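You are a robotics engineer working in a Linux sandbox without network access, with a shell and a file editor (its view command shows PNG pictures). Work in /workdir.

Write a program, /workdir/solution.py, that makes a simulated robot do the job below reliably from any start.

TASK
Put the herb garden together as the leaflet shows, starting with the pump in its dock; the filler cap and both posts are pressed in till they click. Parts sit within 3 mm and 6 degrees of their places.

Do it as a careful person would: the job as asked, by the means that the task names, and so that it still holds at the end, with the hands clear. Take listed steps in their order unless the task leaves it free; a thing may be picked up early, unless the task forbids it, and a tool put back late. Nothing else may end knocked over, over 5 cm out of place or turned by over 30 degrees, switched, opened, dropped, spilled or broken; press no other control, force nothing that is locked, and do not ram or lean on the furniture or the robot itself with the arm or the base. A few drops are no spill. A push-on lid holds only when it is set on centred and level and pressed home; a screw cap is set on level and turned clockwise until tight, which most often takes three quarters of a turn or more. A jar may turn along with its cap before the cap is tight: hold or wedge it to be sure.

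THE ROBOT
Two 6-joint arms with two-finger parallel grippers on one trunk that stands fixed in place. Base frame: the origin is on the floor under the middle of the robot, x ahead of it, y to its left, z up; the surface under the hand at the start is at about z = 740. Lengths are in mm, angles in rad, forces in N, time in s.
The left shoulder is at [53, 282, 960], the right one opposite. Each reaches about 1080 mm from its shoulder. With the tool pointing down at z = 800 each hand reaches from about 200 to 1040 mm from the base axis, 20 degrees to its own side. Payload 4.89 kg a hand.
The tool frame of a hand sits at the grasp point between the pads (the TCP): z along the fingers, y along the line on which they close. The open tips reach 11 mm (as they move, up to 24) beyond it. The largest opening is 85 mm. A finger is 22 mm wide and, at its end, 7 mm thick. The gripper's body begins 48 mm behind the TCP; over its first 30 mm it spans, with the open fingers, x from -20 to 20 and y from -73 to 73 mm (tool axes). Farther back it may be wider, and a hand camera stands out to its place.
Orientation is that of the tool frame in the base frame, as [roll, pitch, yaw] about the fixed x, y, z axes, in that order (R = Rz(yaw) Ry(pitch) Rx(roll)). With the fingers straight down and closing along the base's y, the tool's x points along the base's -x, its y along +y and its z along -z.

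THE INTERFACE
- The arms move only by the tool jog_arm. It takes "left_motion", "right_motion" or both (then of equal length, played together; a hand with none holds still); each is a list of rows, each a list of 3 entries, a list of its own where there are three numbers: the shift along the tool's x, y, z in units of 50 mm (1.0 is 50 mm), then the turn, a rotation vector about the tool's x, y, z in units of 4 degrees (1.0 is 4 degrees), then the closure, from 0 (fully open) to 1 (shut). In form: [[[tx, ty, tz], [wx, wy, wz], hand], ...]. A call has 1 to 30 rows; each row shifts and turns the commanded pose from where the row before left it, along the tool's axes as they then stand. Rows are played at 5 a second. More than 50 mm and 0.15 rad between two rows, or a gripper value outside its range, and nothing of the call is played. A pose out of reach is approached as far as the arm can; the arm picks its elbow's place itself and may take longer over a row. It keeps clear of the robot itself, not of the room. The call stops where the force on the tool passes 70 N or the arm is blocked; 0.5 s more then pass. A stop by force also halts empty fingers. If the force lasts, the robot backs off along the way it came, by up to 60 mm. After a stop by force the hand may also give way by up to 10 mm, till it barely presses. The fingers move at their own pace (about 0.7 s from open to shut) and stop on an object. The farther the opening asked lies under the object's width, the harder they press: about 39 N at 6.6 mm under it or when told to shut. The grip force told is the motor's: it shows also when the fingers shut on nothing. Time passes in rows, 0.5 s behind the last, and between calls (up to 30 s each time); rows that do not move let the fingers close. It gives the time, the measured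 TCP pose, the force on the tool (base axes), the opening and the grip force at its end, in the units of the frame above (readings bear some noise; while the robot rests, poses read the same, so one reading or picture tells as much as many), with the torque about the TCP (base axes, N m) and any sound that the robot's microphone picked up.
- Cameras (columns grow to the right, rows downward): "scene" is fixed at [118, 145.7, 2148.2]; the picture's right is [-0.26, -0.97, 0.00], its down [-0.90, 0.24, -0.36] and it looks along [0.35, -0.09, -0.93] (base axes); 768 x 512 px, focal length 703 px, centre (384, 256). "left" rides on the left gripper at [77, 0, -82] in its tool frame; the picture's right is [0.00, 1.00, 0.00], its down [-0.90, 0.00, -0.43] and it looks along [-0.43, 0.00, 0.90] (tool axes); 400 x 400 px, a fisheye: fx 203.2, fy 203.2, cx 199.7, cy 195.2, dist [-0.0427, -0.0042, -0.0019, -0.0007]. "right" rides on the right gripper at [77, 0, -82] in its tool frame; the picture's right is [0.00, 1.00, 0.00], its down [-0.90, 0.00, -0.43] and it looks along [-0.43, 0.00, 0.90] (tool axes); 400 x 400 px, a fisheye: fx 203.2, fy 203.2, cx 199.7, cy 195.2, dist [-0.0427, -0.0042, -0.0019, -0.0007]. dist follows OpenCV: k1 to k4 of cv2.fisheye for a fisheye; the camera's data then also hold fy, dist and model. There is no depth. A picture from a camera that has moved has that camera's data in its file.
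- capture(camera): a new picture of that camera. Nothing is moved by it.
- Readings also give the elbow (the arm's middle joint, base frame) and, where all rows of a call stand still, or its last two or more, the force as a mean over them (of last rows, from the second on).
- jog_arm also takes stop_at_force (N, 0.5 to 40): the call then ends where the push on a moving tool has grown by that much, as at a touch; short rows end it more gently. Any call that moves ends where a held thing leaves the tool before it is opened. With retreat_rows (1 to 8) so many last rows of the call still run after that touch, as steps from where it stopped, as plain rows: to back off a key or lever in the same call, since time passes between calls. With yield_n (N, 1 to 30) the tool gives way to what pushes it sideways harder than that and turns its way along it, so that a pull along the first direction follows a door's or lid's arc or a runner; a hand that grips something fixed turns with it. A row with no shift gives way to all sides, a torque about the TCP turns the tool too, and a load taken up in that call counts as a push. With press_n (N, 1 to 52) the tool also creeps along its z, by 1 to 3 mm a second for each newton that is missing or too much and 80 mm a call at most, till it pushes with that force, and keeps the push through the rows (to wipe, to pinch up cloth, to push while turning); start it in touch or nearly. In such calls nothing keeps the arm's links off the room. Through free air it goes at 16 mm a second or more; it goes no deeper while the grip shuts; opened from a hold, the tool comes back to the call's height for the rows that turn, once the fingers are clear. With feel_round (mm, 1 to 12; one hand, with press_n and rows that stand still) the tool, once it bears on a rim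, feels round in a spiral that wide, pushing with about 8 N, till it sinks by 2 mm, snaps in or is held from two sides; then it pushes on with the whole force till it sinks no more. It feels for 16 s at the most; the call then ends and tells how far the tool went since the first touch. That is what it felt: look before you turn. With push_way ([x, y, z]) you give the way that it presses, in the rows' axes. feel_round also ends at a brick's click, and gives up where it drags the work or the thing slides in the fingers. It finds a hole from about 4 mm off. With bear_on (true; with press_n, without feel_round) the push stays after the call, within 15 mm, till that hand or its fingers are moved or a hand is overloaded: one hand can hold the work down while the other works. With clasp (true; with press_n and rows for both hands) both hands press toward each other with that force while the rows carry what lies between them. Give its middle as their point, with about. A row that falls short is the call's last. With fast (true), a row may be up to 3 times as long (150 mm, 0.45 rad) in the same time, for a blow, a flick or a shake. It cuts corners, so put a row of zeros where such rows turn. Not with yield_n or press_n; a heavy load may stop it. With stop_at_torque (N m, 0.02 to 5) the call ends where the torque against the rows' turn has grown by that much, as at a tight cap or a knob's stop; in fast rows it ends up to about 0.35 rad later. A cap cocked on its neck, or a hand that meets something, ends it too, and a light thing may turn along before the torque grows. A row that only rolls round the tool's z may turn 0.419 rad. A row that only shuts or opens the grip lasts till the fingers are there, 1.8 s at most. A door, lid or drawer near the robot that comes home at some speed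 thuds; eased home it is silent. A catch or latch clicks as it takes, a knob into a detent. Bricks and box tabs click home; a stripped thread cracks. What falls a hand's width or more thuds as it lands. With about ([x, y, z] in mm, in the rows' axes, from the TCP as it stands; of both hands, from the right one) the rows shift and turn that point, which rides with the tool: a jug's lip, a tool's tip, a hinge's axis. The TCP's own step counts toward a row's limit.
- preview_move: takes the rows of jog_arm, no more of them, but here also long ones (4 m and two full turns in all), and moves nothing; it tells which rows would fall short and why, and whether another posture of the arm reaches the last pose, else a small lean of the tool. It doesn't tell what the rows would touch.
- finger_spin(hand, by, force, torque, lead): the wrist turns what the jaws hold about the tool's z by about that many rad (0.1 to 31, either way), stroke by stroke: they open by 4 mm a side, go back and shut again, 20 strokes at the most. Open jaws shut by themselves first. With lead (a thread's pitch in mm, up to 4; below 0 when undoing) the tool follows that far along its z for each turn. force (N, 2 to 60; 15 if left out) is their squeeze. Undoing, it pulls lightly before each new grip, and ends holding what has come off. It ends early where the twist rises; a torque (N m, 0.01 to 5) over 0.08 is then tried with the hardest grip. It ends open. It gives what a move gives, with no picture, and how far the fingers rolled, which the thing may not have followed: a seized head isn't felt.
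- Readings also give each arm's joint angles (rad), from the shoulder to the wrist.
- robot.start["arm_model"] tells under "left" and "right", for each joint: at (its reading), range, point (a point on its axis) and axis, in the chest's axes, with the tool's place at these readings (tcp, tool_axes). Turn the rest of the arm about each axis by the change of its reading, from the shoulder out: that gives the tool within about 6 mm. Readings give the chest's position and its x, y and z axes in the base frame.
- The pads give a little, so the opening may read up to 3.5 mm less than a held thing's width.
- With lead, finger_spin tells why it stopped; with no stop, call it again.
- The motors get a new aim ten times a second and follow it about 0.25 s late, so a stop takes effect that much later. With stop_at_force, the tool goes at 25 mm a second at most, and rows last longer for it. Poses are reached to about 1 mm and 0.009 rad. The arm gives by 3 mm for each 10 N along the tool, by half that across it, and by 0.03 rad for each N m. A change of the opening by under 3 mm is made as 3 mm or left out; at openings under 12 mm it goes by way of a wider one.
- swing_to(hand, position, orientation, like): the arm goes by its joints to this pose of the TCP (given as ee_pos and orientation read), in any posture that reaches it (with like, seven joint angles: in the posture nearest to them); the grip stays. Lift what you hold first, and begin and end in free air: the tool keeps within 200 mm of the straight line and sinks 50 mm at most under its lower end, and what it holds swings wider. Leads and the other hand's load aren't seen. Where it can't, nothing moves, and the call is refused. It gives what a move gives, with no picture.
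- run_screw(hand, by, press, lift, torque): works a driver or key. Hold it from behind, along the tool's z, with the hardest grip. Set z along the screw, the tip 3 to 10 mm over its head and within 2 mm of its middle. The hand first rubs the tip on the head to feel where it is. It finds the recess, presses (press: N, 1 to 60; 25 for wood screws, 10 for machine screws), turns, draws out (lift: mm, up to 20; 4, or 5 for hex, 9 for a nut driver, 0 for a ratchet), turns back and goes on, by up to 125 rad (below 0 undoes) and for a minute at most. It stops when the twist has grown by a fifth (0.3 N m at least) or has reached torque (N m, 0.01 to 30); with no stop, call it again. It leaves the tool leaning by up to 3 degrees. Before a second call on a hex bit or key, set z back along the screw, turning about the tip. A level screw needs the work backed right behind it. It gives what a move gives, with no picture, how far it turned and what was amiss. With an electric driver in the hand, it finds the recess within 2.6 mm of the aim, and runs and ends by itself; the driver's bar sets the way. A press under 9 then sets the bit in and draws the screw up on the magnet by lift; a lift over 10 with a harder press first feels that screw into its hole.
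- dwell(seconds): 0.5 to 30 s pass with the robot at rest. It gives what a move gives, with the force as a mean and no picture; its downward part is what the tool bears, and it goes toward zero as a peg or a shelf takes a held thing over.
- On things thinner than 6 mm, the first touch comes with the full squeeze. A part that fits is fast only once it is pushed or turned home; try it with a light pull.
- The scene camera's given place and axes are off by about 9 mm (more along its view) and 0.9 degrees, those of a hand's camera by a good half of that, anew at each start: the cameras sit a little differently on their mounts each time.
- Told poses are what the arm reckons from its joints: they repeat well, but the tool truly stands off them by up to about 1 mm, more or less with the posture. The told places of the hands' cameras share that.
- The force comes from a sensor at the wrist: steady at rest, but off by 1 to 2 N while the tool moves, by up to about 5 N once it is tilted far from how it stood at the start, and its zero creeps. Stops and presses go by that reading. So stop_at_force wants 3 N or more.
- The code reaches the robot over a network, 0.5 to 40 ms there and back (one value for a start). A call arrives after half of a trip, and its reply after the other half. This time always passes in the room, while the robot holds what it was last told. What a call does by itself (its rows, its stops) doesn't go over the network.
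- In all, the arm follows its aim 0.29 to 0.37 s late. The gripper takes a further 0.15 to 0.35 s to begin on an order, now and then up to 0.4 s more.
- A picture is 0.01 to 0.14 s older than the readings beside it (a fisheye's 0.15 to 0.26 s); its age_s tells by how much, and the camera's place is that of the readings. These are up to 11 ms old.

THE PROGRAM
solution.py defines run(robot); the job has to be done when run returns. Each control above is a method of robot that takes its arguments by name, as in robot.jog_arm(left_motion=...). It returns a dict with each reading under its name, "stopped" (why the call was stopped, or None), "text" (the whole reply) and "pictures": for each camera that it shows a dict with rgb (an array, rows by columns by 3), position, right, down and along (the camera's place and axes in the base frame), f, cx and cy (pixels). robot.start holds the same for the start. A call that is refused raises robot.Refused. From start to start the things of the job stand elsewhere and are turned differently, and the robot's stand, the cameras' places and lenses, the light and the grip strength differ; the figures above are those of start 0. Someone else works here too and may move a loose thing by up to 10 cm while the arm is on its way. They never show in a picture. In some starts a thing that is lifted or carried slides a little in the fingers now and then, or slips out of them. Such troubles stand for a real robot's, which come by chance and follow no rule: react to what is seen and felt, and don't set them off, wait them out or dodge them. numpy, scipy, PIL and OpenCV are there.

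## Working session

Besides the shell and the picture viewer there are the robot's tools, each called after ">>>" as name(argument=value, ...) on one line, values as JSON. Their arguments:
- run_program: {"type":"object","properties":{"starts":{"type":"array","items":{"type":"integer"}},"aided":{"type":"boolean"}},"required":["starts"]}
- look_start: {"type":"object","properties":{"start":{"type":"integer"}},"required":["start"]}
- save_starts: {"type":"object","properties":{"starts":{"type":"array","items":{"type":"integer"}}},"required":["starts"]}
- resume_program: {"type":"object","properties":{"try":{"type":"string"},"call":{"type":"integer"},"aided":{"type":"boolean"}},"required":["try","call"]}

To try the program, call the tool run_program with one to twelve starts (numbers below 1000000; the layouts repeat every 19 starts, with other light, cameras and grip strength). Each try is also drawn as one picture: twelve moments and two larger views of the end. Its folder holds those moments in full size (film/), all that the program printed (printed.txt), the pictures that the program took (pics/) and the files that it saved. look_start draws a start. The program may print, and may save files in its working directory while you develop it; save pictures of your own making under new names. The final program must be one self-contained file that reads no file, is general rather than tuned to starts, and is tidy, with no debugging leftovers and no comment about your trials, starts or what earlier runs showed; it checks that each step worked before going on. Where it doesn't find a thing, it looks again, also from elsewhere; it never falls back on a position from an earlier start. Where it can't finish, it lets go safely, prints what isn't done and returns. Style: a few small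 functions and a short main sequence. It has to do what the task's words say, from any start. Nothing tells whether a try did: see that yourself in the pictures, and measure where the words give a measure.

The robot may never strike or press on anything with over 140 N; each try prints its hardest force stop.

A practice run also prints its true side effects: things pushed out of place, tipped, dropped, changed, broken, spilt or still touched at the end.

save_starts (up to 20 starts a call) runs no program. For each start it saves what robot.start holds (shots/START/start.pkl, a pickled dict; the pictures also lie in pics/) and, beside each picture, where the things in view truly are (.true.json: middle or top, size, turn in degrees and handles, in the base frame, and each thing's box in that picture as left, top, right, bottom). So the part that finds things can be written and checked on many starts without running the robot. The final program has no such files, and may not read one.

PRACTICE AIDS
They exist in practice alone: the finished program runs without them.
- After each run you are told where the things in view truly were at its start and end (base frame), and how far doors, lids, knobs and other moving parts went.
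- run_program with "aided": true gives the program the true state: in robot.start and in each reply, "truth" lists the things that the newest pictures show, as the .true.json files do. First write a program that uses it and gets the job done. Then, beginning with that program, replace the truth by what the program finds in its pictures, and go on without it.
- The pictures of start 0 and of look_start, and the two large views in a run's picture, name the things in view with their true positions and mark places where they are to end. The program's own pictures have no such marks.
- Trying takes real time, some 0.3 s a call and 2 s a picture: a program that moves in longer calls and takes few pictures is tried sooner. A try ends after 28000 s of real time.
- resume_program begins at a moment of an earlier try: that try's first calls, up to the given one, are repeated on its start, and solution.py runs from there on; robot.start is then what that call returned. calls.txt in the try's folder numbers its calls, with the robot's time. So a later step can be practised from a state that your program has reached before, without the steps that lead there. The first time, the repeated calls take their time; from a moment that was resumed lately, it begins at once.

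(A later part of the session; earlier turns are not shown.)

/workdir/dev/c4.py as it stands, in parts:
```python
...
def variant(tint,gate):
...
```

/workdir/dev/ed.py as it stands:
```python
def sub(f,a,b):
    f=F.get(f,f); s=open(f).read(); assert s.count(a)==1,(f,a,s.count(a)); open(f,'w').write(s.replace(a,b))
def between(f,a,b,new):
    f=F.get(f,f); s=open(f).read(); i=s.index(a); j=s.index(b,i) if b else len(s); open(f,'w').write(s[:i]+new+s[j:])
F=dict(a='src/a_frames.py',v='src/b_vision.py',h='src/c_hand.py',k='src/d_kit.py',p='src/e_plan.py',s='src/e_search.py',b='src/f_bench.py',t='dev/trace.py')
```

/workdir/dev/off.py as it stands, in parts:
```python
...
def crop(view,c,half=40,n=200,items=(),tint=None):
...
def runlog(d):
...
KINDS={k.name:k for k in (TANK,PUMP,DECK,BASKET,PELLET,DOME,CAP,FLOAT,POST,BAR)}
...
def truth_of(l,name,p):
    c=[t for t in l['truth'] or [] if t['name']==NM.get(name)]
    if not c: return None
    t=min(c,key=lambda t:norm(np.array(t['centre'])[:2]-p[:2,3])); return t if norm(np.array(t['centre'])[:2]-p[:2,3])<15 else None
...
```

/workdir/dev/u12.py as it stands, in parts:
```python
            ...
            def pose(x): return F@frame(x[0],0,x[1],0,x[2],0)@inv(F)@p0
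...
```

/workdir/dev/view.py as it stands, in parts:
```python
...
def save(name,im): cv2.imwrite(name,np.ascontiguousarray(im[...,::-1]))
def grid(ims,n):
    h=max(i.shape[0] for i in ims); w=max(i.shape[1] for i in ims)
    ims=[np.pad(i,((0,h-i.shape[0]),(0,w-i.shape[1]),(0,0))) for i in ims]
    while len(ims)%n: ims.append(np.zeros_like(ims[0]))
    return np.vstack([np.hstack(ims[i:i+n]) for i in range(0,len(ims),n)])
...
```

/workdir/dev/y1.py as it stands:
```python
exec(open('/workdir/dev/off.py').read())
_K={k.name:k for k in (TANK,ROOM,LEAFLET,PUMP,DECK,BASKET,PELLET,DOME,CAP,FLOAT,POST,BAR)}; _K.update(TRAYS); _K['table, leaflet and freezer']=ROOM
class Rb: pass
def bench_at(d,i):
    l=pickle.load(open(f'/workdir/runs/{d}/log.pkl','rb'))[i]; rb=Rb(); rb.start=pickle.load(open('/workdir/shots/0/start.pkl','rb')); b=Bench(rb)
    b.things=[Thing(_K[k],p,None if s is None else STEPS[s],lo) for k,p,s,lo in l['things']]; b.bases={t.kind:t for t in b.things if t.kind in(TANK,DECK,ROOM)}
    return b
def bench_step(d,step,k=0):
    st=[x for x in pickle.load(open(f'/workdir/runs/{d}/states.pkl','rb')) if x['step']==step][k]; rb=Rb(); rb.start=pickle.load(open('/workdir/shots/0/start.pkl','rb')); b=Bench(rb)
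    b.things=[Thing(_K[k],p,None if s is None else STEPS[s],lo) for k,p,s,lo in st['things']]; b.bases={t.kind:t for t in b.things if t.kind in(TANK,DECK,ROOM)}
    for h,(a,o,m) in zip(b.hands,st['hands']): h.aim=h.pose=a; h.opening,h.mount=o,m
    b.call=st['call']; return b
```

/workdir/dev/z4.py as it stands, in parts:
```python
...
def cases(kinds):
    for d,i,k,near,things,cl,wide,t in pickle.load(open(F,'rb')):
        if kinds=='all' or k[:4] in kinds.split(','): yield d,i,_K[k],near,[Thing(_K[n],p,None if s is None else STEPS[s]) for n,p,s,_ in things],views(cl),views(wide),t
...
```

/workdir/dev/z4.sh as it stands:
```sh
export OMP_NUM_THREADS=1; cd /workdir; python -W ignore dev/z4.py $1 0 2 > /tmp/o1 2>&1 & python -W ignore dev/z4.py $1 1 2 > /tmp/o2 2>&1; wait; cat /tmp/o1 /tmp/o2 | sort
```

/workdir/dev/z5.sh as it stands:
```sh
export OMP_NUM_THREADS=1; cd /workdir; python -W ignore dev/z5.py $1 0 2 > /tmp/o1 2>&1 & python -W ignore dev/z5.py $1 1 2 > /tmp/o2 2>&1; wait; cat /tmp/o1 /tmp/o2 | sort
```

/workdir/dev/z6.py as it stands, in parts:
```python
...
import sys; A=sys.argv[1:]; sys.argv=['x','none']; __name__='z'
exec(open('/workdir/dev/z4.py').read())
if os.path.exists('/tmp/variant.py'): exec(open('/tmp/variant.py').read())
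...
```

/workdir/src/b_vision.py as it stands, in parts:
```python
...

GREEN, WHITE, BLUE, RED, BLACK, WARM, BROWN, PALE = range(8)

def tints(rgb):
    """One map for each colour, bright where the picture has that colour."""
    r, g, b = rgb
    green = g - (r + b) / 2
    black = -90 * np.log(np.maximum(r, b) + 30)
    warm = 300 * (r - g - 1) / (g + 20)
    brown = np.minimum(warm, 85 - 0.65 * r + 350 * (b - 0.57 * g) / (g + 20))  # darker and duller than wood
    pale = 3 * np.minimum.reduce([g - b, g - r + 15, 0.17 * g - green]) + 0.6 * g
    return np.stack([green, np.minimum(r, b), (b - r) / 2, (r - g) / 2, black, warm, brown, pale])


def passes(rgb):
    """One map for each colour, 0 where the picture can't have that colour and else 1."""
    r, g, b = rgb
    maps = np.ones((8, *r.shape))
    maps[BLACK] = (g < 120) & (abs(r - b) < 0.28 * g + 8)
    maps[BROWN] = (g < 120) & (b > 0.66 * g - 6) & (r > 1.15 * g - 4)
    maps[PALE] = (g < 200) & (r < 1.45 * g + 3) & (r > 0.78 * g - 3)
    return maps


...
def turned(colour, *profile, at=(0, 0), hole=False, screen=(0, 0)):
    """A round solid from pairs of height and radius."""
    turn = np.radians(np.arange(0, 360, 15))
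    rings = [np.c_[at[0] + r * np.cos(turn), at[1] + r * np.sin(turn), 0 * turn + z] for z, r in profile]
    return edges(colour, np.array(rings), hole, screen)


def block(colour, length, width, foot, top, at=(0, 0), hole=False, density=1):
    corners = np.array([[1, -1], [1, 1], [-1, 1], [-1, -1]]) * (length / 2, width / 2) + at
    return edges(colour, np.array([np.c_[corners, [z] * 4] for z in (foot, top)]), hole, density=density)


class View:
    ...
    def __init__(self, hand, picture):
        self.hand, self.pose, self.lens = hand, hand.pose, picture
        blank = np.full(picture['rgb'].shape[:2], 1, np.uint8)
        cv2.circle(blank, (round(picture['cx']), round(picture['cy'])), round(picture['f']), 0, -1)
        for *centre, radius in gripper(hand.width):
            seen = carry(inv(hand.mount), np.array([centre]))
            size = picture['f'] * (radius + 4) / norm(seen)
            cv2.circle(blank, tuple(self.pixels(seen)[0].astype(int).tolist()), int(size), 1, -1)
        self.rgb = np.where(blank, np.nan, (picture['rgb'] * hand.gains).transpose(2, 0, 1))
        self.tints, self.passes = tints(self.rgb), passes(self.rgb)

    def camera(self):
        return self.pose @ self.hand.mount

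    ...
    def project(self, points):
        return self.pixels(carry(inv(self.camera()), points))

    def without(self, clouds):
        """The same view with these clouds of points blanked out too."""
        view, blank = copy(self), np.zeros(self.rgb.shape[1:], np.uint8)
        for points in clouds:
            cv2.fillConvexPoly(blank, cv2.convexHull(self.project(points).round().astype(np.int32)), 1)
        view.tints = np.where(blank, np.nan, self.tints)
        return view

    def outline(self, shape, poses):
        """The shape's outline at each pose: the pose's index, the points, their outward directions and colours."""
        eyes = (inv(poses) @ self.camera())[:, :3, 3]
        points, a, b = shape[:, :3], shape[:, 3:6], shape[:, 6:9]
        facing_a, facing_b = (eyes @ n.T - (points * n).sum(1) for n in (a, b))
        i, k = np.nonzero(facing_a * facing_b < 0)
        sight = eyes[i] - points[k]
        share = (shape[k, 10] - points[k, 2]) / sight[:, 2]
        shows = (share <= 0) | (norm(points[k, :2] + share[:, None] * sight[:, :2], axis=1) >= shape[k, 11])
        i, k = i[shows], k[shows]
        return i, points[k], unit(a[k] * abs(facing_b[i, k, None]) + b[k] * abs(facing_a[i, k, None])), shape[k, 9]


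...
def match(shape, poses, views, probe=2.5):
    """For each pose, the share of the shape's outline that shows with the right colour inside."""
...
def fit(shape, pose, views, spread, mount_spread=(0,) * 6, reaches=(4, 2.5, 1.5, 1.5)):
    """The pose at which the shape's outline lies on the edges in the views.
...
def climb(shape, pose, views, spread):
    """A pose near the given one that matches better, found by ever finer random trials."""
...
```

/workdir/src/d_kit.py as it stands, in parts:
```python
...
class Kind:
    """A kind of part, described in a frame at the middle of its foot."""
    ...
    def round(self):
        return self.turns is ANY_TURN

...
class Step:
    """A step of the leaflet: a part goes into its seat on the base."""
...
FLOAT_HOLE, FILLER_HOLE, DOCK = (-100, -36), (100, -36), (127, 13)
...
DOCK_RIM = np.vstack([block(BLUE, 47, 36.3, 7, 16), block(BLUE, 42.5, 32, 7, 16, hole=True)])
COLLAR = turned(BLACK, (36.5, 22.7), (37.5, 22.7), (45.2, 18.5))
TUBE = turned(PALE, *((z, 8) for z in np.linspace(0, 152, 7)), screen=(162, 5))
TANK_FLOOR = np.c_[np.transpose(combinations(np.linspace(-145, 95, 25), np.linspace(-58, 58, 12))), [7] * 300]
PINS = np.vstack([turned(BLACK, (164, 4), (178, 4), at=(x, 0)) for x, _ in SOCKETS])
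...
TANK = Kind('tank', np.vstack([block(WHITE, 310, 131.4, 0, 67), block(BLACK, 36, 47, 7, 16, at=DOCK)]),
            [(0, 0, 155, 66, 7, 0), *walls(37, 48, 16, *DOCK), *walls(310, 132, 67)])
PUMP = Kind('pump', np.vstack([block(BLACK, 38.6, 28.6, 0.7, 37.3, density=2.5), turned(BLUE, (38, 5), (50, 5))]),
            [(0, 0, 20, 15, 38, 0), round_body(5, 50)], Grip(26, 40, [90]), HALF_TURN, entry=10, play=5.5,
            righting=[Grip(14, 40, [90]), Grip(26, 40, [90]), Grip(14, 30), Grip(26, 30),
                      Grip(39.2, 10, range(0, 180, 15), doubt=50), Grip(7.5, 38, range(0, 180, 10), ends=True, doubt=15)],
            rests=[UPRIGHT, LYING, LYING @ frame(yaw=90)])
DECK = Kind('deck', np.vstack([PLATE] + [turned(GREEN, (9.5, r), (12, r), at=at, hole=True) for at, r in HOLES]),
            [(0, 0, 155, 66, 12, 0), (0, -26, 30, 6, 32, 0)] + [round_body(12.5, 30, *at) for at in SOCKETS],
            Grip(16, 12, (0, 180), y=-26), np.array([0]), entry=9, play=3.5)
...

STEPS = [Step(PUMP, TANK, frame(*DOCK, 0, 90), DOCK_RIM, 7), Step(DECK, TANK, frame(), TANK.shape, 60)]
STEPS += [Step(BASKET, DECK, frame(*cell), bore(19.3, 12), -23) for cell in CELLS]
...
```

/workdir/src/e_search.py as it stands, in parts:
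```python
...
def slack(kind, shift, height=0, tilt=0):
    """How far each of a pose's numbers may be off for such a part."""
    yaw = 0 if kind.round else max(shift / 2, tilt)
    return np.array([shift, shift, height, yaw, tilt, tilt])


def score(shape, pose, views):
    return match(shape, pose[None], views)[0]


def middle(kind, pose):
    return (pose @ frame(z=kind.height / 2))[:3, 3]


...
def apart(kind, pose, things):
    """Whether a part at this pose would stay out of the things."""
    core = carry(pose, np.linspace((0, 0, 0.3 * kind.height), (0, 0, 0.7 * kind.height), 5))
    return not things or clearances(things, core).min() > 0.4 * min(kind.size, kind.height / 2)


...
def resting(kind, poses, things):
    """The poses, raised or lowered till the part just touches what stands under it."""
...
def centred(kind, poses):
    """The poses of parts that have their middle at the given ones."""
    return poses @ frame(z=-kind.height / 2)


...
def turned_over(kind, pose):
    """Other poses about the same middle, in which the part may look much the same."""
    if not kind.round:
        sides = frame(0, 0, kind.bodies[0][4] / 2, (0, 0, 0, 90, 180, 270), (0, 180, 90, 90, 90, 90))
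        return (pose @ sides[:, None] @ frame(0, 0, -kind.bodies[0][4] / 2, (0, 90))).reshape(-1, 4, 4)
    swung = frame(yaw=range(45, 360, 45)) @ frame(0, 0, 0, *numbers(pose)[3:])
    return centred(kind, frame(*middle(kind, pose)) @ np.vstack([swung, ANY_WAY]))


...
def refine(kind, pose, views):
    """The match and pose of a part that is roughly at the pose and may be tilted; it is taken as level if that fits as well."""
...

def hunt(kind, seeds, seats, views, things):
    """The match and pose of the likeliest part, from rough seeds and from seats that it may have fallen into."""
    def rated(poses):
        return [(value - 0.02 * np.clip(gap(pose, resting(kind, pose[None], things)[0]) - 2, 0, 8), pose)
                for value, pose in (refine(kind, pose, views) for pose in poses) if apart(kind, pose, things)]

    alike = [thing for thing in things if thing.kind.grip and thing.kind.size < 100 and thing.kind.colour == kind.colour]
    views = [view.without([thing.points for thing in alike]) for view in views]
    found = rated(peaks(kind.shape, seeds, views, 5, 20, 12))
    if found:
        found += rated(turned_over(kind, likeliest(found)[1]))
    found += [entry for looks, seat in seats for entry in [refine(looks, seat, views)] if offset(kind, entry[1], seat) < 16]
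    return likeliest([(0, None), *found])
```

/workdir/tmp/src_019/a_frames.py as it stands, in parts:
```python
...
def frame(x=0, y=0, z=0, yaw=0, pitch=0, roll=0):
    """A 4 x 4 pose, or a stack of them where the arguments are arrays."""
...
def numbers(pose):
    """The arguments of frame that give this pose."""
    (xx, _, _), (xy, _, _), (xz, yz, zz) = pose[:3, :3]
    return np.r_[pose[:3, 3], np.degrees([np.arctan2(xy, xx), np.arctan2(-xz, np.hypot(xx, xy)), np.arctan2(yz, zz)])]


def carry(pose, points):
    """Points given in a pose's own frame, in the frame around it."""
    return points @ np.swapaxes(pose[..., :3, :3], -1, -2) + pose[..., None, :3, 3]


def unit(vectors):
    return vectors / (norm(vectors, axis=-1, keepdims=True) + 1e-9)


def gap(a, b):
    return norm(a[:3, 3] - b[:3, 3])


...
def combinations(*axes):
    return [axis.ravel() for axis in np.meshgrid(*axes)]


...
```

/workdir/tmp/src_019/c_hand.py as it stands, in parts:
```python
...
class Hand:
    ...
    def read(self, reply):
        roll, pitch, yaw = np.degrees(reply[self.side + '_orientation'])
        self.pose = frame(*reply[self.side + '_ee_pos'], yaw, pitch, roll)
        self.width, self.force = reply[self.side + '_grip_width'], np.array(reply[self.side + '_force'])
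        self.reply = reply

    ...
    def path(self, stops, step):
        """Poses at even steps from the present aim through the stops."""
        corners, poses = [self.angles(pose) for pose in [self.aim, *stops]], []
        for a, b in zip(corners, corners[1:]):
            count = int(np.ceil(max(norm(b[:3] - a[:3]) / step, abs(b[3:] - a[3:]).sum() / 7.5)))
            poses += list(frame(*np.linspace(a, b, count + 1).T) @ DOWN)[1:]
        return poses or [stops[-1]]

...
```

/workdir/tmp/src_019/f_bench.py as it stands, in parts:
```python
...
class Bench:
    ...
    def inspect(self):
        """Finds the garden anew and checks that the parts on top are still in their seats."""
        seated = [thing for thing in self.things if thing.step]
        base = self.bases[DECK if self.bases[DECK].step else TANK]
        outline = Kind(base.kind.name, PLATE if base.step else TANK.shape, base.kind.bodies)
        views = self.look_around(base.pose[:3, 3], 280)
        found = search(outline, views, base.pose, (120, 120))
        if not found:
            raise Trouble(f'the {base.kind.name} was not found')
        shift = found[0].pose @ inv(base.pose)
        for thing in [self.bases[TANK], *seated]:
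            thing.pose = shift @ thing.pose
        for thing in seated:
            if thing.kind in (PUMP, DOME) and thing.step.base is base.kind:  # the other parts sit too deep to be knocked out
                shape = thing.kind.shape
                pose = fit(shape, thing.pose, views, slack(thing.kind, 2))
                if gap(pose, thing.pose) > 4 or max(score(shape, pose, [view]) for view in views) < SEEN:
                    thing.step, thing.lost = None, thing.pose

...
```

View /tmp/a.png

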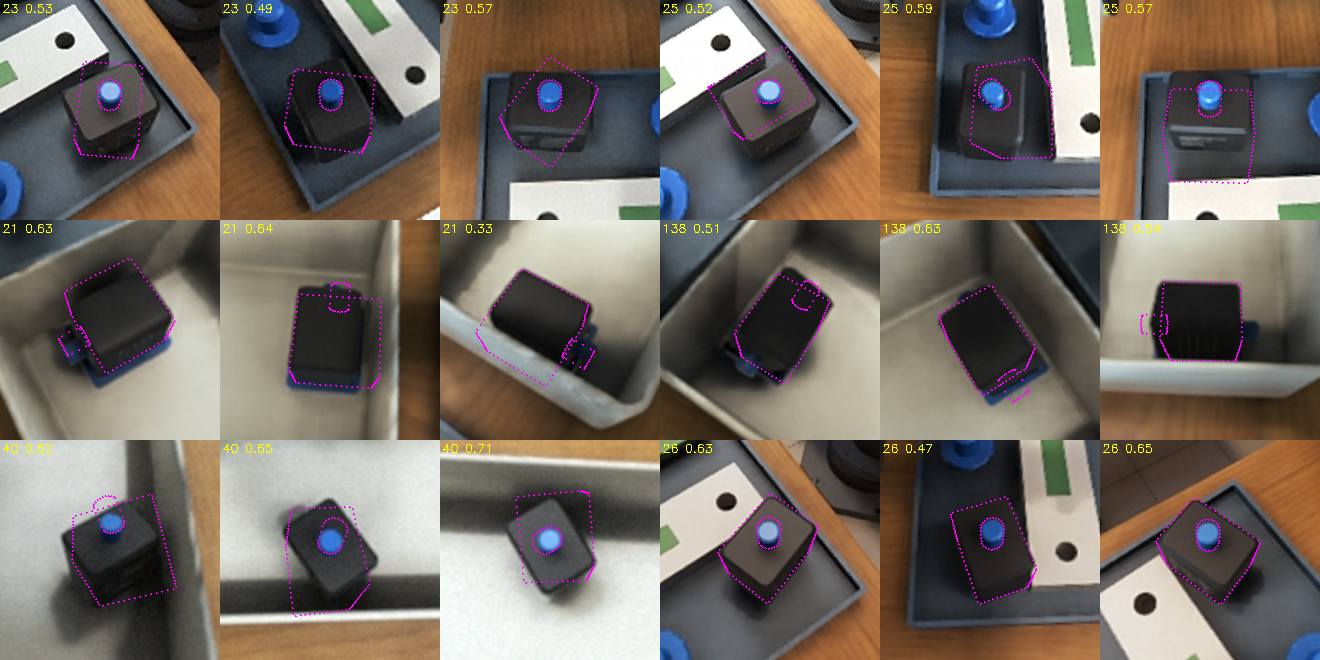

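```bash
cd /workdir && export OMP_NUM_THREADS=1 && python - <<'E'
exec(open('dev/ed.py').read())
sub('v',"GREEN, WHITE, BLUE, RED, BLACK, WARM, BROWN, PALE = range(8)","GREEN, WHITE, BLUE, RED, BLACK, GREY, WARM, BROWN, PALE = range(9)")
sub('v',"    warm = 300","    grey = -90 * np.log(3 * rgb.max(0) - 2 * rgb.min(0) + 30)  # dark and without colour\n    warm = 300")
sub('v',"black, warm, brown, pale])","black, grey, warm, brown, pale])")
sub('v',"np.ones((8, *r.shape))","np.ones((9, *r.shape))")
sub('v',"maps[BLACK] =","maps[[BLACK, GREY]] =")
sub('k',"block(BLACK, 38.6","block(GREY, 38.6")
between('s',"        sides = frame(0, 0, kind.bodies","    swung =","""        centre = frame(z=kind.bodies[0][4] / 2)
        sides = frame(yaw=(0, 0, 0, 90, 180, 270), pitch=(0, 180, 90, 90, 90, 90))[:, None] @ frame(yaw=(0, 90))
        return pose @ centre @ np.vstack([*sides, frame(yaw=(30, 60, 120, 150))]) @ inv(centre)
""")
E
cat dev/z3.py; time bash dev/z4.sh pump
```

```text
# z3.py RUN... : repeats the logged surveys offline and compares with the truth
exec(open('/workdir/dev/y1.py').read())
for d in sys.argv[1:]:
    L=runlog(d); out=''
    for side in ('left','right'):
        ids=[i for i,l in enumerate(L) if 'survey' in l['name'] and l['side']==side]; b=bench_at(d,ids[0]); h=getattr(b,side); vs=iter([L[i]['view'] for i in ids+ids]); used=[]
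        def look(*a): used.append(next(vs)); return used[-1]
        b.look_from=look; n=len(b.things); base=b.bases[DECK if side=='left' else TANK].pose[:2,3]+((0,140) if side=='left' else (-20,-330)); b.survey(h,*base)
        T=[t for i in ids for t in L[i]['truth'] or []]; out+=f' | {side[0]} {len(ids)}/{len(used)}:'
        for t in b.things[n:]:
            if t.kind.name=='tray': continue
            c=[norm(np.array(x['centre'])-middle(t.kind,t.pose)) for x in T if x['name']==NM.get(t.kind.name)]
            s=score(t.kind.shape,t.pose,used)
            if t.lost is not None: out+=f' {t.kind.name[:2]}LOST'
            elif s<.66 or c and min(c)>3: out+=f' {t.kind.name[:2]}{s:.2f}'+(f'e{min(c):.0f}' if c else '')
    print(d,out,flush=True)
016_start48 25 pump [672.0, 419.0, 769.0] 0 -> 0.56 err 1 tilt 0
016_start53 44 pump [612.0, 449.0, 769.0] 0 -> 0.56 err 3 tilt 8
017_start1 12 pump [867.0, -140.0, 774.0] 70 -> 0.79 err 1 tilt 90
017_start1 138 pump [863.0, -139.0, 771.0] 90 -> 0.58 err 7 tilt 90
017_start1 27 pump [861.0, -141.0, 767.0] 90 -> 0.60 err 10 tilt 99
019_start61 26 pump [600.0, 327.0, 769.0] 0 -> 0.61 err 9 tilt 22
bad 2 of 35 [1.8  1.4  0.85]
bad 2 of 35 [2.   0.82 0.84]
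real	8m35.915s
user	16m55.577s
sys	0m3.833s
```

```bash
cd /workdir && export OMP_NUM_THREADS=1 && cat > /tmp/s.py <<'E'
import sys; A=sys.argv[1:]; sys.argv=['x','none']; __name__='z'
exec(open('/workdir/dev/z4.py').read())
ims=[]
for d,i,kind,near,o,vs,wide,t in cases('pump'):
    if f'{d}:{i}' not in A: continue
    p=centred(kind,frame(*t['centre'],t['yaw'])); p=fit(kind.shape,p,vs,slack(kind,2,2)); print(vs[0].hand.gains)
    for v in vs:
        im=crop(v,t['centre'],45,220,[(kind.shape,p)]); cv2.putText(im,f"{i} {score(kind.shape,p,[v]):.2f}",(2,12),0,.4,(255,255,0),1); ims.append(im)
    for v in vs: ims.append(crop(v,t['centre'],45,220,tint=(GREY,1.5,800)))
save('/tmp/a.png',grid(ims,6))
E
python -W ignore /tmp/s.py  016_start48:25 019_start61:26 016_start53:44
```

```text
[1.01 1.   1.  ]
[1.02 1.   0.99]
[0.99 1.   1.01]
```

View /tmp/a.png

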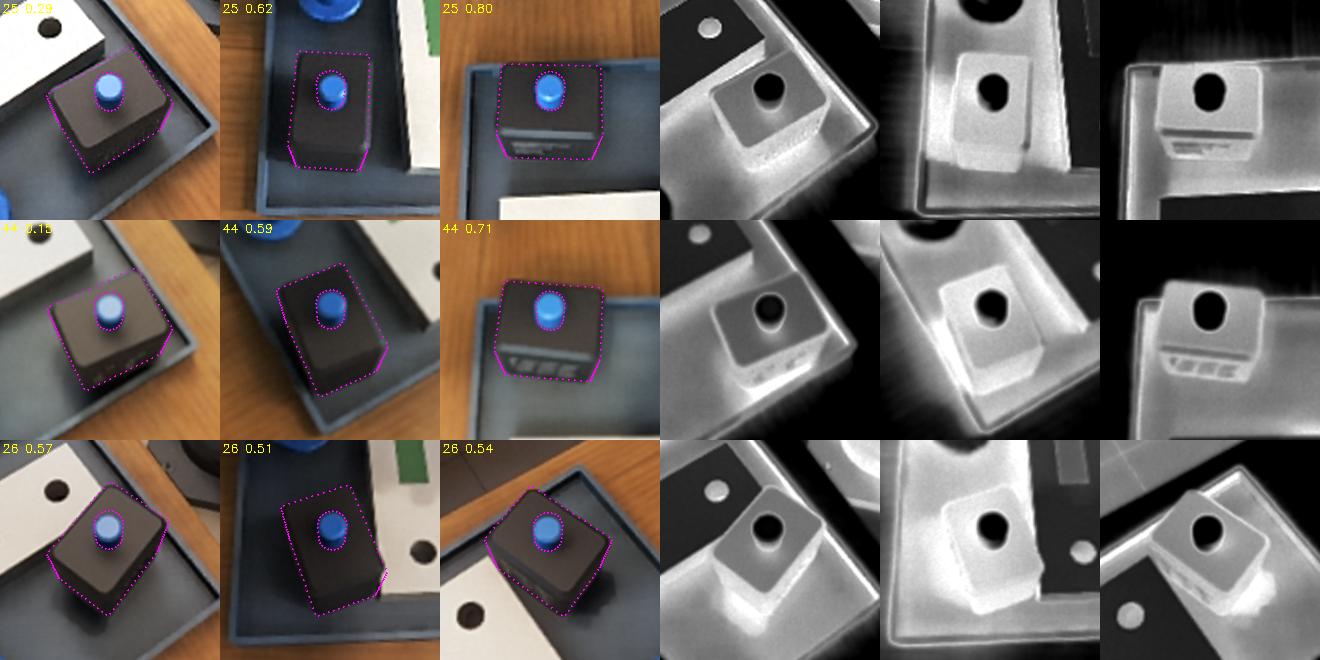

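```bash
cd /workdir && export OMP_NUM_THREADS=1 && cat > /tmp/s.py <<'E'
import sys; A=sys.argv[1:]; sys.argv=['x','none']; __name__='z'
exec(open('/workdir/dev/z4.py').read())
def T(k,c,a=.88,e=.94): return lambda r,g,b:-90*np.log(g+c+k*np.hypot(b-a*r,g-e*r))
VAR={'now':lambda r,g,b:-90*np.log(3*np.max([r,g,b],0)-2*np.min([r,g,b],0)+30),'3/30':T(3,30),'5/30':T(5,30),'8/40':T(8,40),'5/15':T(5,15),'5/30b':T(5,30,.84,.92),'8/40b':T(8,40,.84,.92)}
R=[]
for d,i,kind,near,o,vs,wide,t in cases('pump'):
    if t['tilt']<3: p=centred(kind,frame(*t['centre'],t['yaw'])); p=fit(kind.shape,p,vs,slack(kind,2,2))
    else:
        az,yaw=combinations(range(0,360,10),range(0,180,30)); S=centred(kind,frame(*t['centre'],az,t['tilt'])@frame(yaw=yaw)); p=climb(kind.shape,S[match(kind.shape,S,vs,3).argmax()],vs,slack(kind,2,2,6))
    row=[t['tilt']<3 and t['centre'][2]==769]
    for k,f in VAR.items():
        for v in vs: v.tints[GREY]=f(*v.rgb)
        row+=[score(kind.shape,p,vs),min(score(kind.shape,p,[v]) for v in vs)]
    R.append(row)
R=np.array(R); print(list(VAR))
for g in (1,0): X=R[R[:,0]==g,1:]; print(len(X),'mean',X.mean(0)[::2],'min',X.min(0)[::2],'worst view',X.mean(0)[1::2],X.min(0)[1::2])
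E
python -W ignore /tmp/s.py
```

```text
['now', '3/30', '5/30', '8/40', '5/15', '5/30b', '8/40b']
4 mean [0.54 0.69 0.71 0.73 0.71 0.74 0.78] min [0.48 0.64 0.63 0.6  0.64 0.71 0.72] worst view [0.31 0.52 0.54 0.54 0.54 0.6  0.66] [0.15 0.42 0.37 0.27 0.38 0.55 0.56]
66 mean [0.84 0.83 0.84 0.84 0.84 0.83 0.82] min [0.59 0.58 0.59 0.59 0.6  0.55 0.51] worst view [0.76 0.76 0.76 0.76 0.77 0.75 0.74] [0.51 0.36 0.35 0.35 0.35 0.34 0.33]
```

```bash
cd /workdir && export OMP_NUM_THREADS=1 && python - <<'E'
exec(open('dev/ed.py').read())
sub('v',"np.log(3 * rgb.max(0) - 2 * rgb.min(0) + 30)","np.log(g + 30 + 5 * np.hypot(b - 0.85 * r, g - 0.92 * r))")
E
cat > dev/z7.py <<'E'
# z7.py KIND RUNPREFIX.. : repeats the logged 'locate' fits of a part and compares with the truth
exec(open('/workdir/dev/off.py').read())
name=sys.argv[1]; kind=KINDS[name]
if os.path.exists('/tmp/variant.py'): exec(open('/tmp/variant.py').read())
runs=[d for d in sorted(os.listdir('/workdir/runs')) if d[:3] in sys.argv[2:]]
R={'loose':[],'seated':[]}
for d in runs:
    for l in runlog(d):
        if 'confirm' not in l: continue
        n,part,p0,p=l['confirm']
        if n!=name or not part or p0[2,2]<.99: continue
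        t=truth_of(l,name,p)
        if not t or t['tilt']>2: continue
        v=l['view']; q=fit(kind.shape,p0,[v],slack(kind,2)); e=lambda q:[*(q[:2,3]-t['centre'][:2]),(numbers(q)[3]-t['yaw']+90)%180-90]
        R['loose' if 'take' in l['name'] else 'seated'].append([score(kind.shape,q,[v]),*e(q),*e(p)])
for k,x in R.items():
    x=np.array(x); print(k,len(x),'score',np.percentile(x[:,0],[0,10,50]),'new',x[:,1:4].mean(0),x[:,1:4].std(0),'old',x[:,4:].mean(0),x[:,4:].std(0))
E
python -W ignore dev/z7.py pump 015 016 018 019 > /tmp/o1 & python -W ignore dev/z3.py 018_start190 018_start193 018_start198 018_start200 016_start48 016_start53 015_start7 019_start61; wait; cat /tmp/o1
```

```text
018_start190  | l 3/3: | r 6/3: do0.64e1
018_start193  | l 3/3: po0.66 po0.63 | r 6/3: do0.65e2 do0.59e1
018_start198  | l 3/3: | r 3/3:
018_start200  | l 3/3: | r 3/3:
016_start48  | l 3/3: pu0.63e0 | r 6/6: do0.63e2
016_start53  | l 3/3: | r 6/6: ba0.62e1 pe0.57e1 do0.62e1
015_start7  | l 6/3: po0.59 | r 3/6: ba0.65e0 ba0.62e1 do0.58e1
019_start61  | l 3/3: | r 6/6: ba0.66e2 do0.63e2
loose 68 score [0.5  0.8  0.98] new [ 0.11 -0.07  0.05] [0.54 0.67 0.75] old [-0.04 -0.3  -0.13] [0.56 0.52 0.95]
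seated 20 score [0.45 0.54 0.64] new [-0.14  0.15 -0.08] [0.41 0.55 0.74] old [ 0.01 -0.17  0.4 ] [0.45 0.57 0.74]
```

```bash
cd /workdir && export OMP_NUM_THREADS=1 && cat > /tmp/variant.py <<'E'
PUMP.shape=np.vstack([block(GREY, 38.6, 28.6, 9, 37.3, density=1.5), turned(BLUE, (38, 5), (50, 5))])
E
python -W ignore dev/z7.py pump 015 016 018 019; cat > /tmp/variant.py <<'E'
PUMP.shape=np.vstack([block(GREY, 38.6, 28.6, 9, 37.3), turned(BLUE, (38, 5), (50, 5))])
E
python -W ignore dev/z7.py pump 015 016 018 019; rm /tmp/variant.py; cat dev/u4.py; python -W ignore dev/u4.py pump:seated 018_start190 018_start193 018_start198 018_start200 016_start48 016_start53 015_start7 015_start12 015_start2 015_start5 018_start203 018_start205
```

```text
loose 68 score [0.56 0.82 0.99] new [ 0.05 -0.23 -0.03] [0.54 0.56 0.95] old [-0.04 -0.3  -0.13] [0.56 0.52 0.95]
seated 20 score [0.51 0.61 0.67] new [-0.06  0.07  0.15] [0.46 0.53 0.98] old [ 0.01 -0.17  0.4 ] [0.45 0.57 0.74]
loose 68 score [0.65 0.85 0.99] new [ 0.02 -0.3  -0.44] [0.53 0.52 1.22] old [-0.04 -0.3  -0.13] [0.56 0.52 0.95]
seated 20 score [0.6  0.66 0.71] new [-0.06  0.04  0.38] [0.47 0.54 1.12] old [ 0.01 -0.17  0.4 ] [0.45 0.57 0.74]
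exec(open('/workdir/dev/off.py').read())
# u4.py kind[:mate|:loose|:seated] RUN.. : crops of confirms, refitted with the present models
kind,_,mode=sys.argv[1].partition(':'); ims=[]
for d in sys.argv[2:]:
  L=runlog(d)
  for i,l in enumerate(L):
    if 'confirm' not in l: continue
    name,part,p0,p=l['confirm']; k=KINDS[name]
    m='mate' if not part else 'loose' if ('take' in l['name']) else 'seated'
    if not name.startswith(kind) or (mode and m!=mode): continue
    v=l['view']; sh=k.shape if part else next(s.mate for s in STEPS if s.kind is k)
    p=fit(sh,p0,[v],slack(k,2))
    c=carry(p,sh[:,:3]).mean(0); half=max(30,abs(sh[:,:2]).max()*1.5,np.ptp(sh[:,2])*.35)
    im=crop(v,c,half,260,[(sh,p)]); cv2.putText(im,f'{d[9:]}/{i} {match(sh,p[None],[v])[0]:.2f}',(5,15),0,.5,(255,255,0),1); ims.append(im)
save('/tmp/a.png',grid(ims[:24],min(6,len(ims))))
```

View /tmp/a.png

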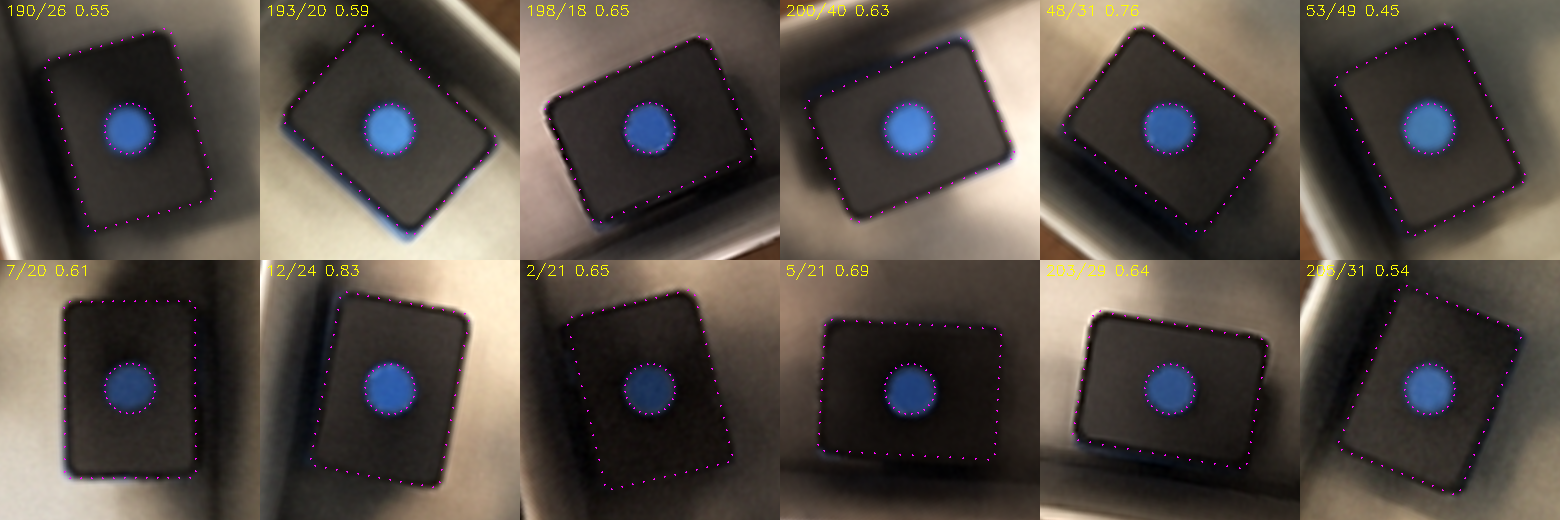

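```bash
cd /workdir && export OMP_NUM_THREADS=1 && python - <<'E'
exec(open('dev/ed.py').read())
sub('k',"PUMP = Kind('pump', np.vstack([block(GREY, 38.6, 28.6, 0.7, 37.3, density=2.5), turned(BLUE, (38, 5), (50, 5))]),","PUMP = Kind('pump', np.vstack([block(GREY, 38.6, 28.6, 0.7, 37.3, density=2.5), NOZZLE]),")
sub('k',"COLLAR = turned(","NOZZLE = turned(BLUE, (38, 5), (50, 5))\nCOLLAR = turned(")
sub('k',"STEPS = [Step(PUMP, TANK, frame(*DOCK, 0, 90), DOCK_RIM, 7), Step(DECK, TANK, frame(), TANK.shape, 60)]",
"""STEPS = [Step(PUMP, TANK, frame(*DOCK, 0, 90), DOCK_RIM, 7, replace(PUMP, shape=np.vstack([block(GREY, 39, 29, 9, 37.3), NOZZLE]))),
         Step(DECK, TANK, frame(), TANK.shape, 60)]""")
sub('b',"shape = thing.kind.shape\n                pose","shape = thing.step.looks.shape\n                pose")
E
cat > /tmp/variant.py <<'E'
_c=cases
def cases(k): return (c for c in _c(k) if c[0][:3]=='019' and (c[0][-2:] in('60','61','62') and c[-1]['tilt']>20))
E
time bash dev/z5.sh pump; rm /tmp/variant.py
```

```text
019_start60 105 pump [711.0, -46.0, 770.0] 144 -> 0.47 err 12 tilt 28
019_start60 163 pump [709.0, -49.0, 770.0] 144 -> 0.47 err 163 tilt 89
019_start60 166 pump [709.0, -49.0, 770.0] 144 -> 0.49 err 35 tilt 26
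019_start60 45 pump [719.0, 190.0, 762.0] 90 -> 0.46 err 3 tilt 90
019_start60 90 pump [711.0, -46.0, 770.0] 144 -> 0.42 err 160 tilt 90
019_start61 102 pump [763.0, -236.0, 769.0] 140 -> 0.48 err 16 tilt 45
019_start61 71 pump [766.0, -204.0, 767.0] 90 -> 0.52 err 7 tilt 98
019_start61 96 pump [763.0, -236.0, 769.0] 140 -> 0.46 err 10 tilt 66
019_start62 30 pump [906.0, -141.0, 765.0] 105 -> 0.75 err 7 tilt 90
bad 2 of 8 [5.77 9.44 0.66]
bad 2 of 9 [5.13 8.33 0.64]
real	3m32.455s
user	6m27.149s
sys	0m9.377s
```

```bash
cd /workdir && export OMP_NUM_THREADS=1 && cat > /tmp/s.py <<'E'
import sys; A=sys.argv[1:]; sys.argv=['x','none']; __name__='z'
exec(open('/workdir/dev/z5.py').read())
ims=[]
for d,i,kind,near,o,vs,t in cases('pump'):
    if f'{d}:{i}' not in A: continue
    az,yaw=combinations(range(0,360,10),range(0,180,30))
    S=centred(kind,frame(*t['centre'],az,t['tilt'])@frame(yaw=yaw))
    sc=match(kind.shape,S,vs,3); print(d,i,t['centre'],t['tilt'])
    for k in np.argsort(-sc)[:2]:
        p=climb(kind.shape,S[k],vs,slack(kind,3,3,6)); f=fit(kind.shape,p,vs,slack(kind,3,3,4))
        print('  climb',score(kind.shape,p,vs).round(2),middle(kind,p),numbers(p)[3:],'fit',score(kind.shape,f,vs).round(2),middle(kind,f),numbers(f)[3:],'rest',gap(f,resting(kind,f[None],o)[0]).round(),apart(kind,f,o))
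        if k==sc.argmax():
          for v in vs:
            im=crop(v,t['centre'],45,220,[(kind.shape,f)]); cv2.putText(im,f"{i} {score(kind.shape,f,[v]):.2f}",(2,12),0,.4,(255,255,0),1); ims.append(im)
save('/tmp/a.png',grid(ims,6))
E
python -W ignore /tmp/s.py  019_start60:105 019_start60:163 019_start60:45 019_start60:90 019_start61:102 019_start61:71 019_start61:96 019_start62:30
```

```text
019_start60 45 [719.0, 190.0, 762.0] 90
  climb 0.5 [719.57 188.87 760.59] [-10.16 -13.85  91.07] fit 0.42 [720.91 189.55 757.87] [ -9.41 -12.39  93.38] rest 8.0 True
  climb 0.52 [717.75 188.72 762.84] [-7.21 16.38 90.06] fit 0.42 [718.73 189.72 759.4 ] [-8.47  1.33 94.27] rest 3.0 True
019_start60 90 [711.0, -46.0, 770.0] 144
  climb 0.46 [709.68 -41.42 778.85] [  21.1    46.26 -151.87] fit 0.46 [709.48 -41.5  780.79] [  22.56   50.69 -150.17] rest 8.0 True
  climb 0.47 [709.71 -40.9  779.28] [  19.21   47.5  -151.55] fit 0.45 [709.32 -41.39 780.67] [  22.2    50.77 -150.89] rest 9.0 True
019_start60 105 [711.0, -46.0, 770.0] 144
  climb 0.5 [709.15 -41.83 776.33] [   0.96   40.49 -165.78] fit 0.47 [709.73 -42.94 774.98] [  12.72   45.79 -161.53] rest 4.0 True
  climb 0.52 [708.08 -42.67 774.12] [   4.97   47.16 -163.61] fit 0.45 [710.13 -42.94 774.04] [   9.25   44.17 -164.7 ] rest 4.0 True
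019_start60 163 [709.0, -49.0, 770.0] 144
  climb 0.45 [708.48 -48.06 769.78] [   4.2    45.1  -175.17] fit 0.4 [707.76 -49.64 767.9 ] [  -2.1    37.58 -178.31] rest 52.0 True
  climb 0.47 [708.4  -48.14 775.3 ] [  17.51   65.61 -164.16] fit 0.45 [708.09 -48.51 779.94] [  17.21   60.43 -164.48] rest 24.0 True
019_start61 71 [766.0, -204.0, 767.0] 90
  climb 0.55 [ 765.13 -203.61  763.1 ] [-156.05   71.92   69.32] fit 0.41 [ 764.97 -203.09  766.26] [-126.61   81.14   99.93] rest 2.0 True
  climb 0.62 [ 763.3  -204.51  768.24] [-135.36  -81.64   86.31] fit 0.49 [ 763.53 -204.31  766.18] [142.03 -88.22 167.49] rest 1.0 True
019_start61 96 [763.0, -236.0, 769.0] 140
  climb 0.44 [ 765.04 -237.35  770.89] [ 81.21  10.6  147.03] fit 0.43 [ 765.36 -237.39  771.58] [ 75.72   7.11 147.98] rest 1.0 True
  climb 0.48 [ 763.96 -237.81  777.69] [ 92.59  -1.46 147.35] fit 0.42 [ 763.38 -237.98  774.64] [ 86.42  -2.76 152.45] rest 3.0 True
019_start61 102 [763.0, -236.0, 769.0] 140
  climb 0.5 [ 761.59 -235.78  771.05] [ 43.34  -4.71 143.8 ] fit 0.45 [ 762.17 -236.7   769.22] [ 46.39   0.16 141.99] rest 27.0 True
  climb 0.51 [ 761.23 -231.78  774.65] [ 91.37 -23.62 154.07] fit 0.46 [ 762.4  -234.11  774.38] [ 93.94 -20.87 147.6 ] rest 4.0 True
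019_start62 30 [906.0, -141.0, 765.0] 105
  climb 0.78 [ 906.76 -140.02  760.81] [155.3   10.24  99.62] fit 0.65 [ 905.64 -141.23  763.33] [152.25   8.41 114.47] rest 4.0 True
  climb 0.78 [ 907.19 -140.48  760.78] [154.05  10.1  100.51] fit 0.65 [ 905.61 -141.24  763.41] [152.21   8.38 114.7 ] rest 3.0 True
```

View /tmp/a.png

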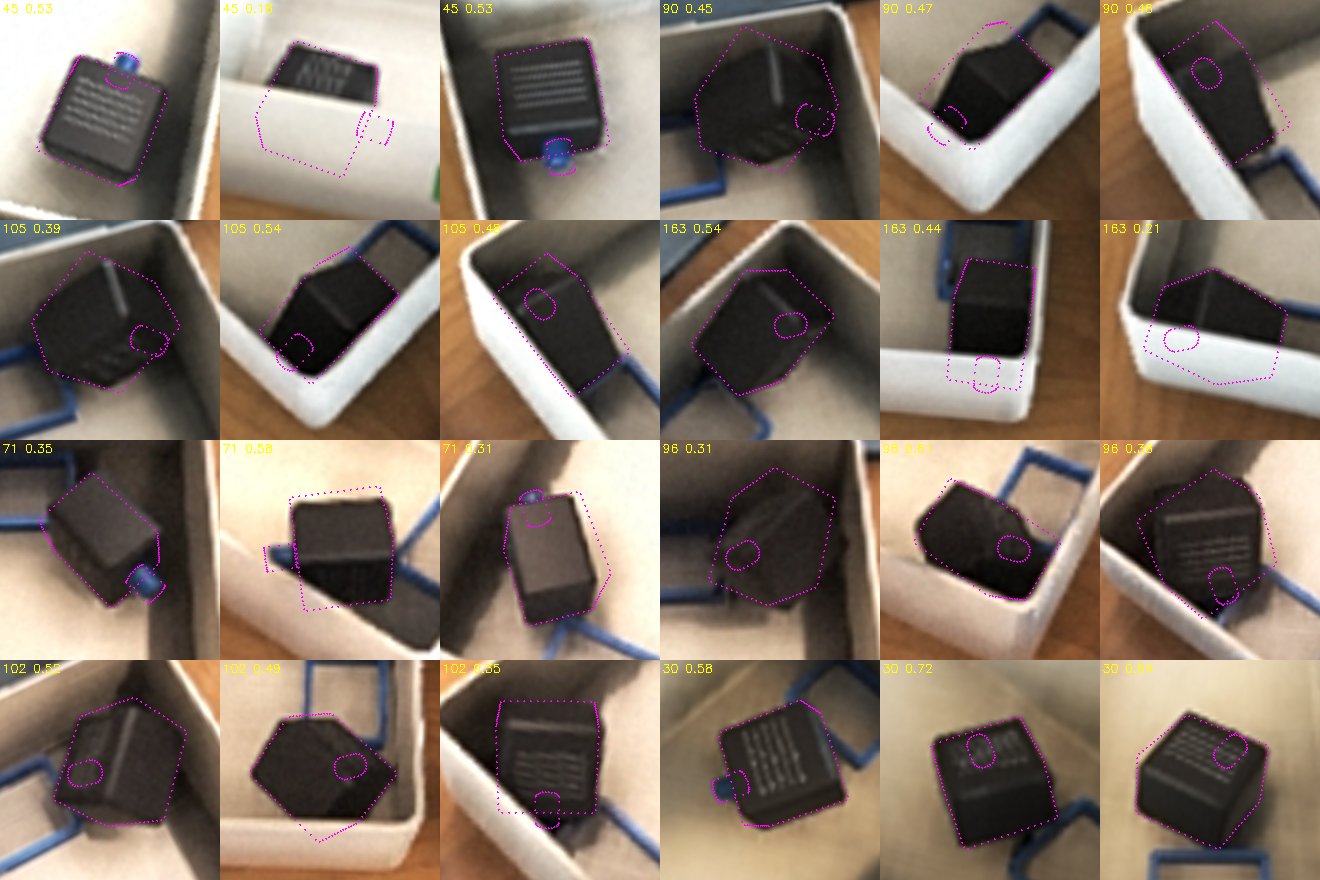

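```bash
cd /workdir && export OMP_NUM_THREADS=1 && python - <<'E'
exec(open('dev/ed.py').read())
sub('v',"        self.hand, self.pose, self.lens = hand, hand.pose, picture\n","        self.hand, self.pose, self.lens, self.box = hand, hand.pose, picture, None\n")
between('v',"    def without(","    def outline(",'''    def without(self, clouds, box):
        """The same view, blind to these clouds of points and to what is behind the walls of an open box.

        The box is a frame in which its rim lies at z = 0, with x and y from -1 to 1."""
        view, blank = copy(self), np.zeros(self.rgb.shape[1:], np.uint8)
        for points in clouds:
            cv2.fillConvexPoly(blank, cv2.convexHull(self.project(points).round().astype(np.int32)), 1)
        view.tints, view.box = np.where(blank, np.nan, self.tints), box
        return view

    def hidden(self, poses, i, points):
        """Which of the points, each given in the pose with its index, are behind a wall of the box."""
        if self.box is None:
            return False
        spots, eye = carry((inv(self.box) @ poses)[i], points[:, None])[:, 0], (inv(self.box) @ self.camera())[:3, 3]
        at_rim = spots + (eye - spots) * (spots[:, 2:] / (spots[:, 2:] - eye[2])).clip(0)
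        return (abs(spots[:, :2]).max(1) < 1) != (abs(at_rim[:, :2]).max(1) < 1)

''')
sub('v',"""        return i, points[k], unit(a[k] * abs(facing_b[i, k, None]) + b[k] * abs(facing_a[i, k, None])), shape[k, 9]
""","""        outward = unit(a[k] * abs(facing_b[i, k, None]) + b[k] * abs(facing_a[i, k, None]))
        return i, points[k], outward, np.where(self.hidden(poses, i, points[k]), UNSEEN, shape[k, 9])
""")
sub('v',"GREEN, WHITE, BLUE, RED, BLACK, GREY, WARM, BROWN, PALE = range(9)","UNSEEN, GREEN, WHITE, BLUE, RED, BLACK, GREY, WARM, BROWN, PALE = range(-1, 9)")
between('s',"def hunt(","    found = rated(peaks",'''def doubt(kind, pose, things):
    """What is taken off the match of a part that would not rest on anything at this pose."""
    nearby = resting(kind, frame(*combinations((-3, 0, 3), (-3, 0, 3))) @ pose, things)
    return 0.02 * np.clip(abs(nearby[:, 2, 3] - pose[2, 3]).min() - 2, 0, 8)


def hunt(kind, seeds, seats, views, things):
    """The match and pose of the likeliest part, from rough seeds and from seats that it may have fallen into."""
    def rated(poses):
        found = [refine(kind, pose, views) for pose in poses]
        return [(value - doubt(kind, pose, things), pose) for value, pose in found if apart(kind, pose, things)]

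    alike = [thing for thing in things if thing.kind.grip and thing.kind.size < 100 and thing.kind.colour == kind.colour]
    tank = next(thing for thing in things if thing.kind is TANK)
    views = [view.without([thing.points for thing in alike], tank.pose @ TANK_RIM) for view in views]
''')
sub('k',"TANK_FLOOR =","TANK_RIM = frame(z=67) @ np.diag([153, 64, 1, 1])\nTANK_FLOOR =")
E
grep -n "colour ==" src/*.py
cat > /tmp/variant.py <<'E'
_c=cases
def cases(k): return (c for c in _c(k) if c[0][:3]=='019' and (c[0][-2:] in('60','61','62') and c[-1]['tilt']>20))
E
time bash dev/z5.sh pump; rm /tmp/variant.py
```

```text
src/e_search.py:123:    alike = [thing for thing in things if thing.kind.grip and thing.kind.size < 100 and thing.kind.colour == kind.colour]
019_start60 105 pump [711.0, -46.0, 770.0] 144 -> 0.52 err 12 tilt 36
019_start60 166 pump [709.0, -49.0, 770.0] 144 -> 0.60 err 4 tilt 145
019_start60 90 pump [711.0, -46.0, 770.0] 144 -> 0.46 err 33 tilt 69
019_start61 102 pump [763.0, -236.0, 769.0] 140 -> 0.56 err 11 tilt 39
019_start61 71 pump [766.0, -204.0, 767.0] 90 -> 0.61 err 5 tilt 90
019_start61 96 pump [763.0, -236.0, 769.0] 140 -> 0.48 err 9 tilt 102
019_start62 21 pump [906.0, -141.0, 765.0] 105 -> 0.75 err 4 tilt 90
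019_start62 30 pump [906.0, -141.0, 765.0] 105 -> 0.76 err 7 tilt 90
bad 0 of 9 [4.33 6.23 0.69]
bad 1 of 8 [4.45 7.12 0.71]
real	4m41.925s
user	8m26.891s
sys	0m13.096s
```

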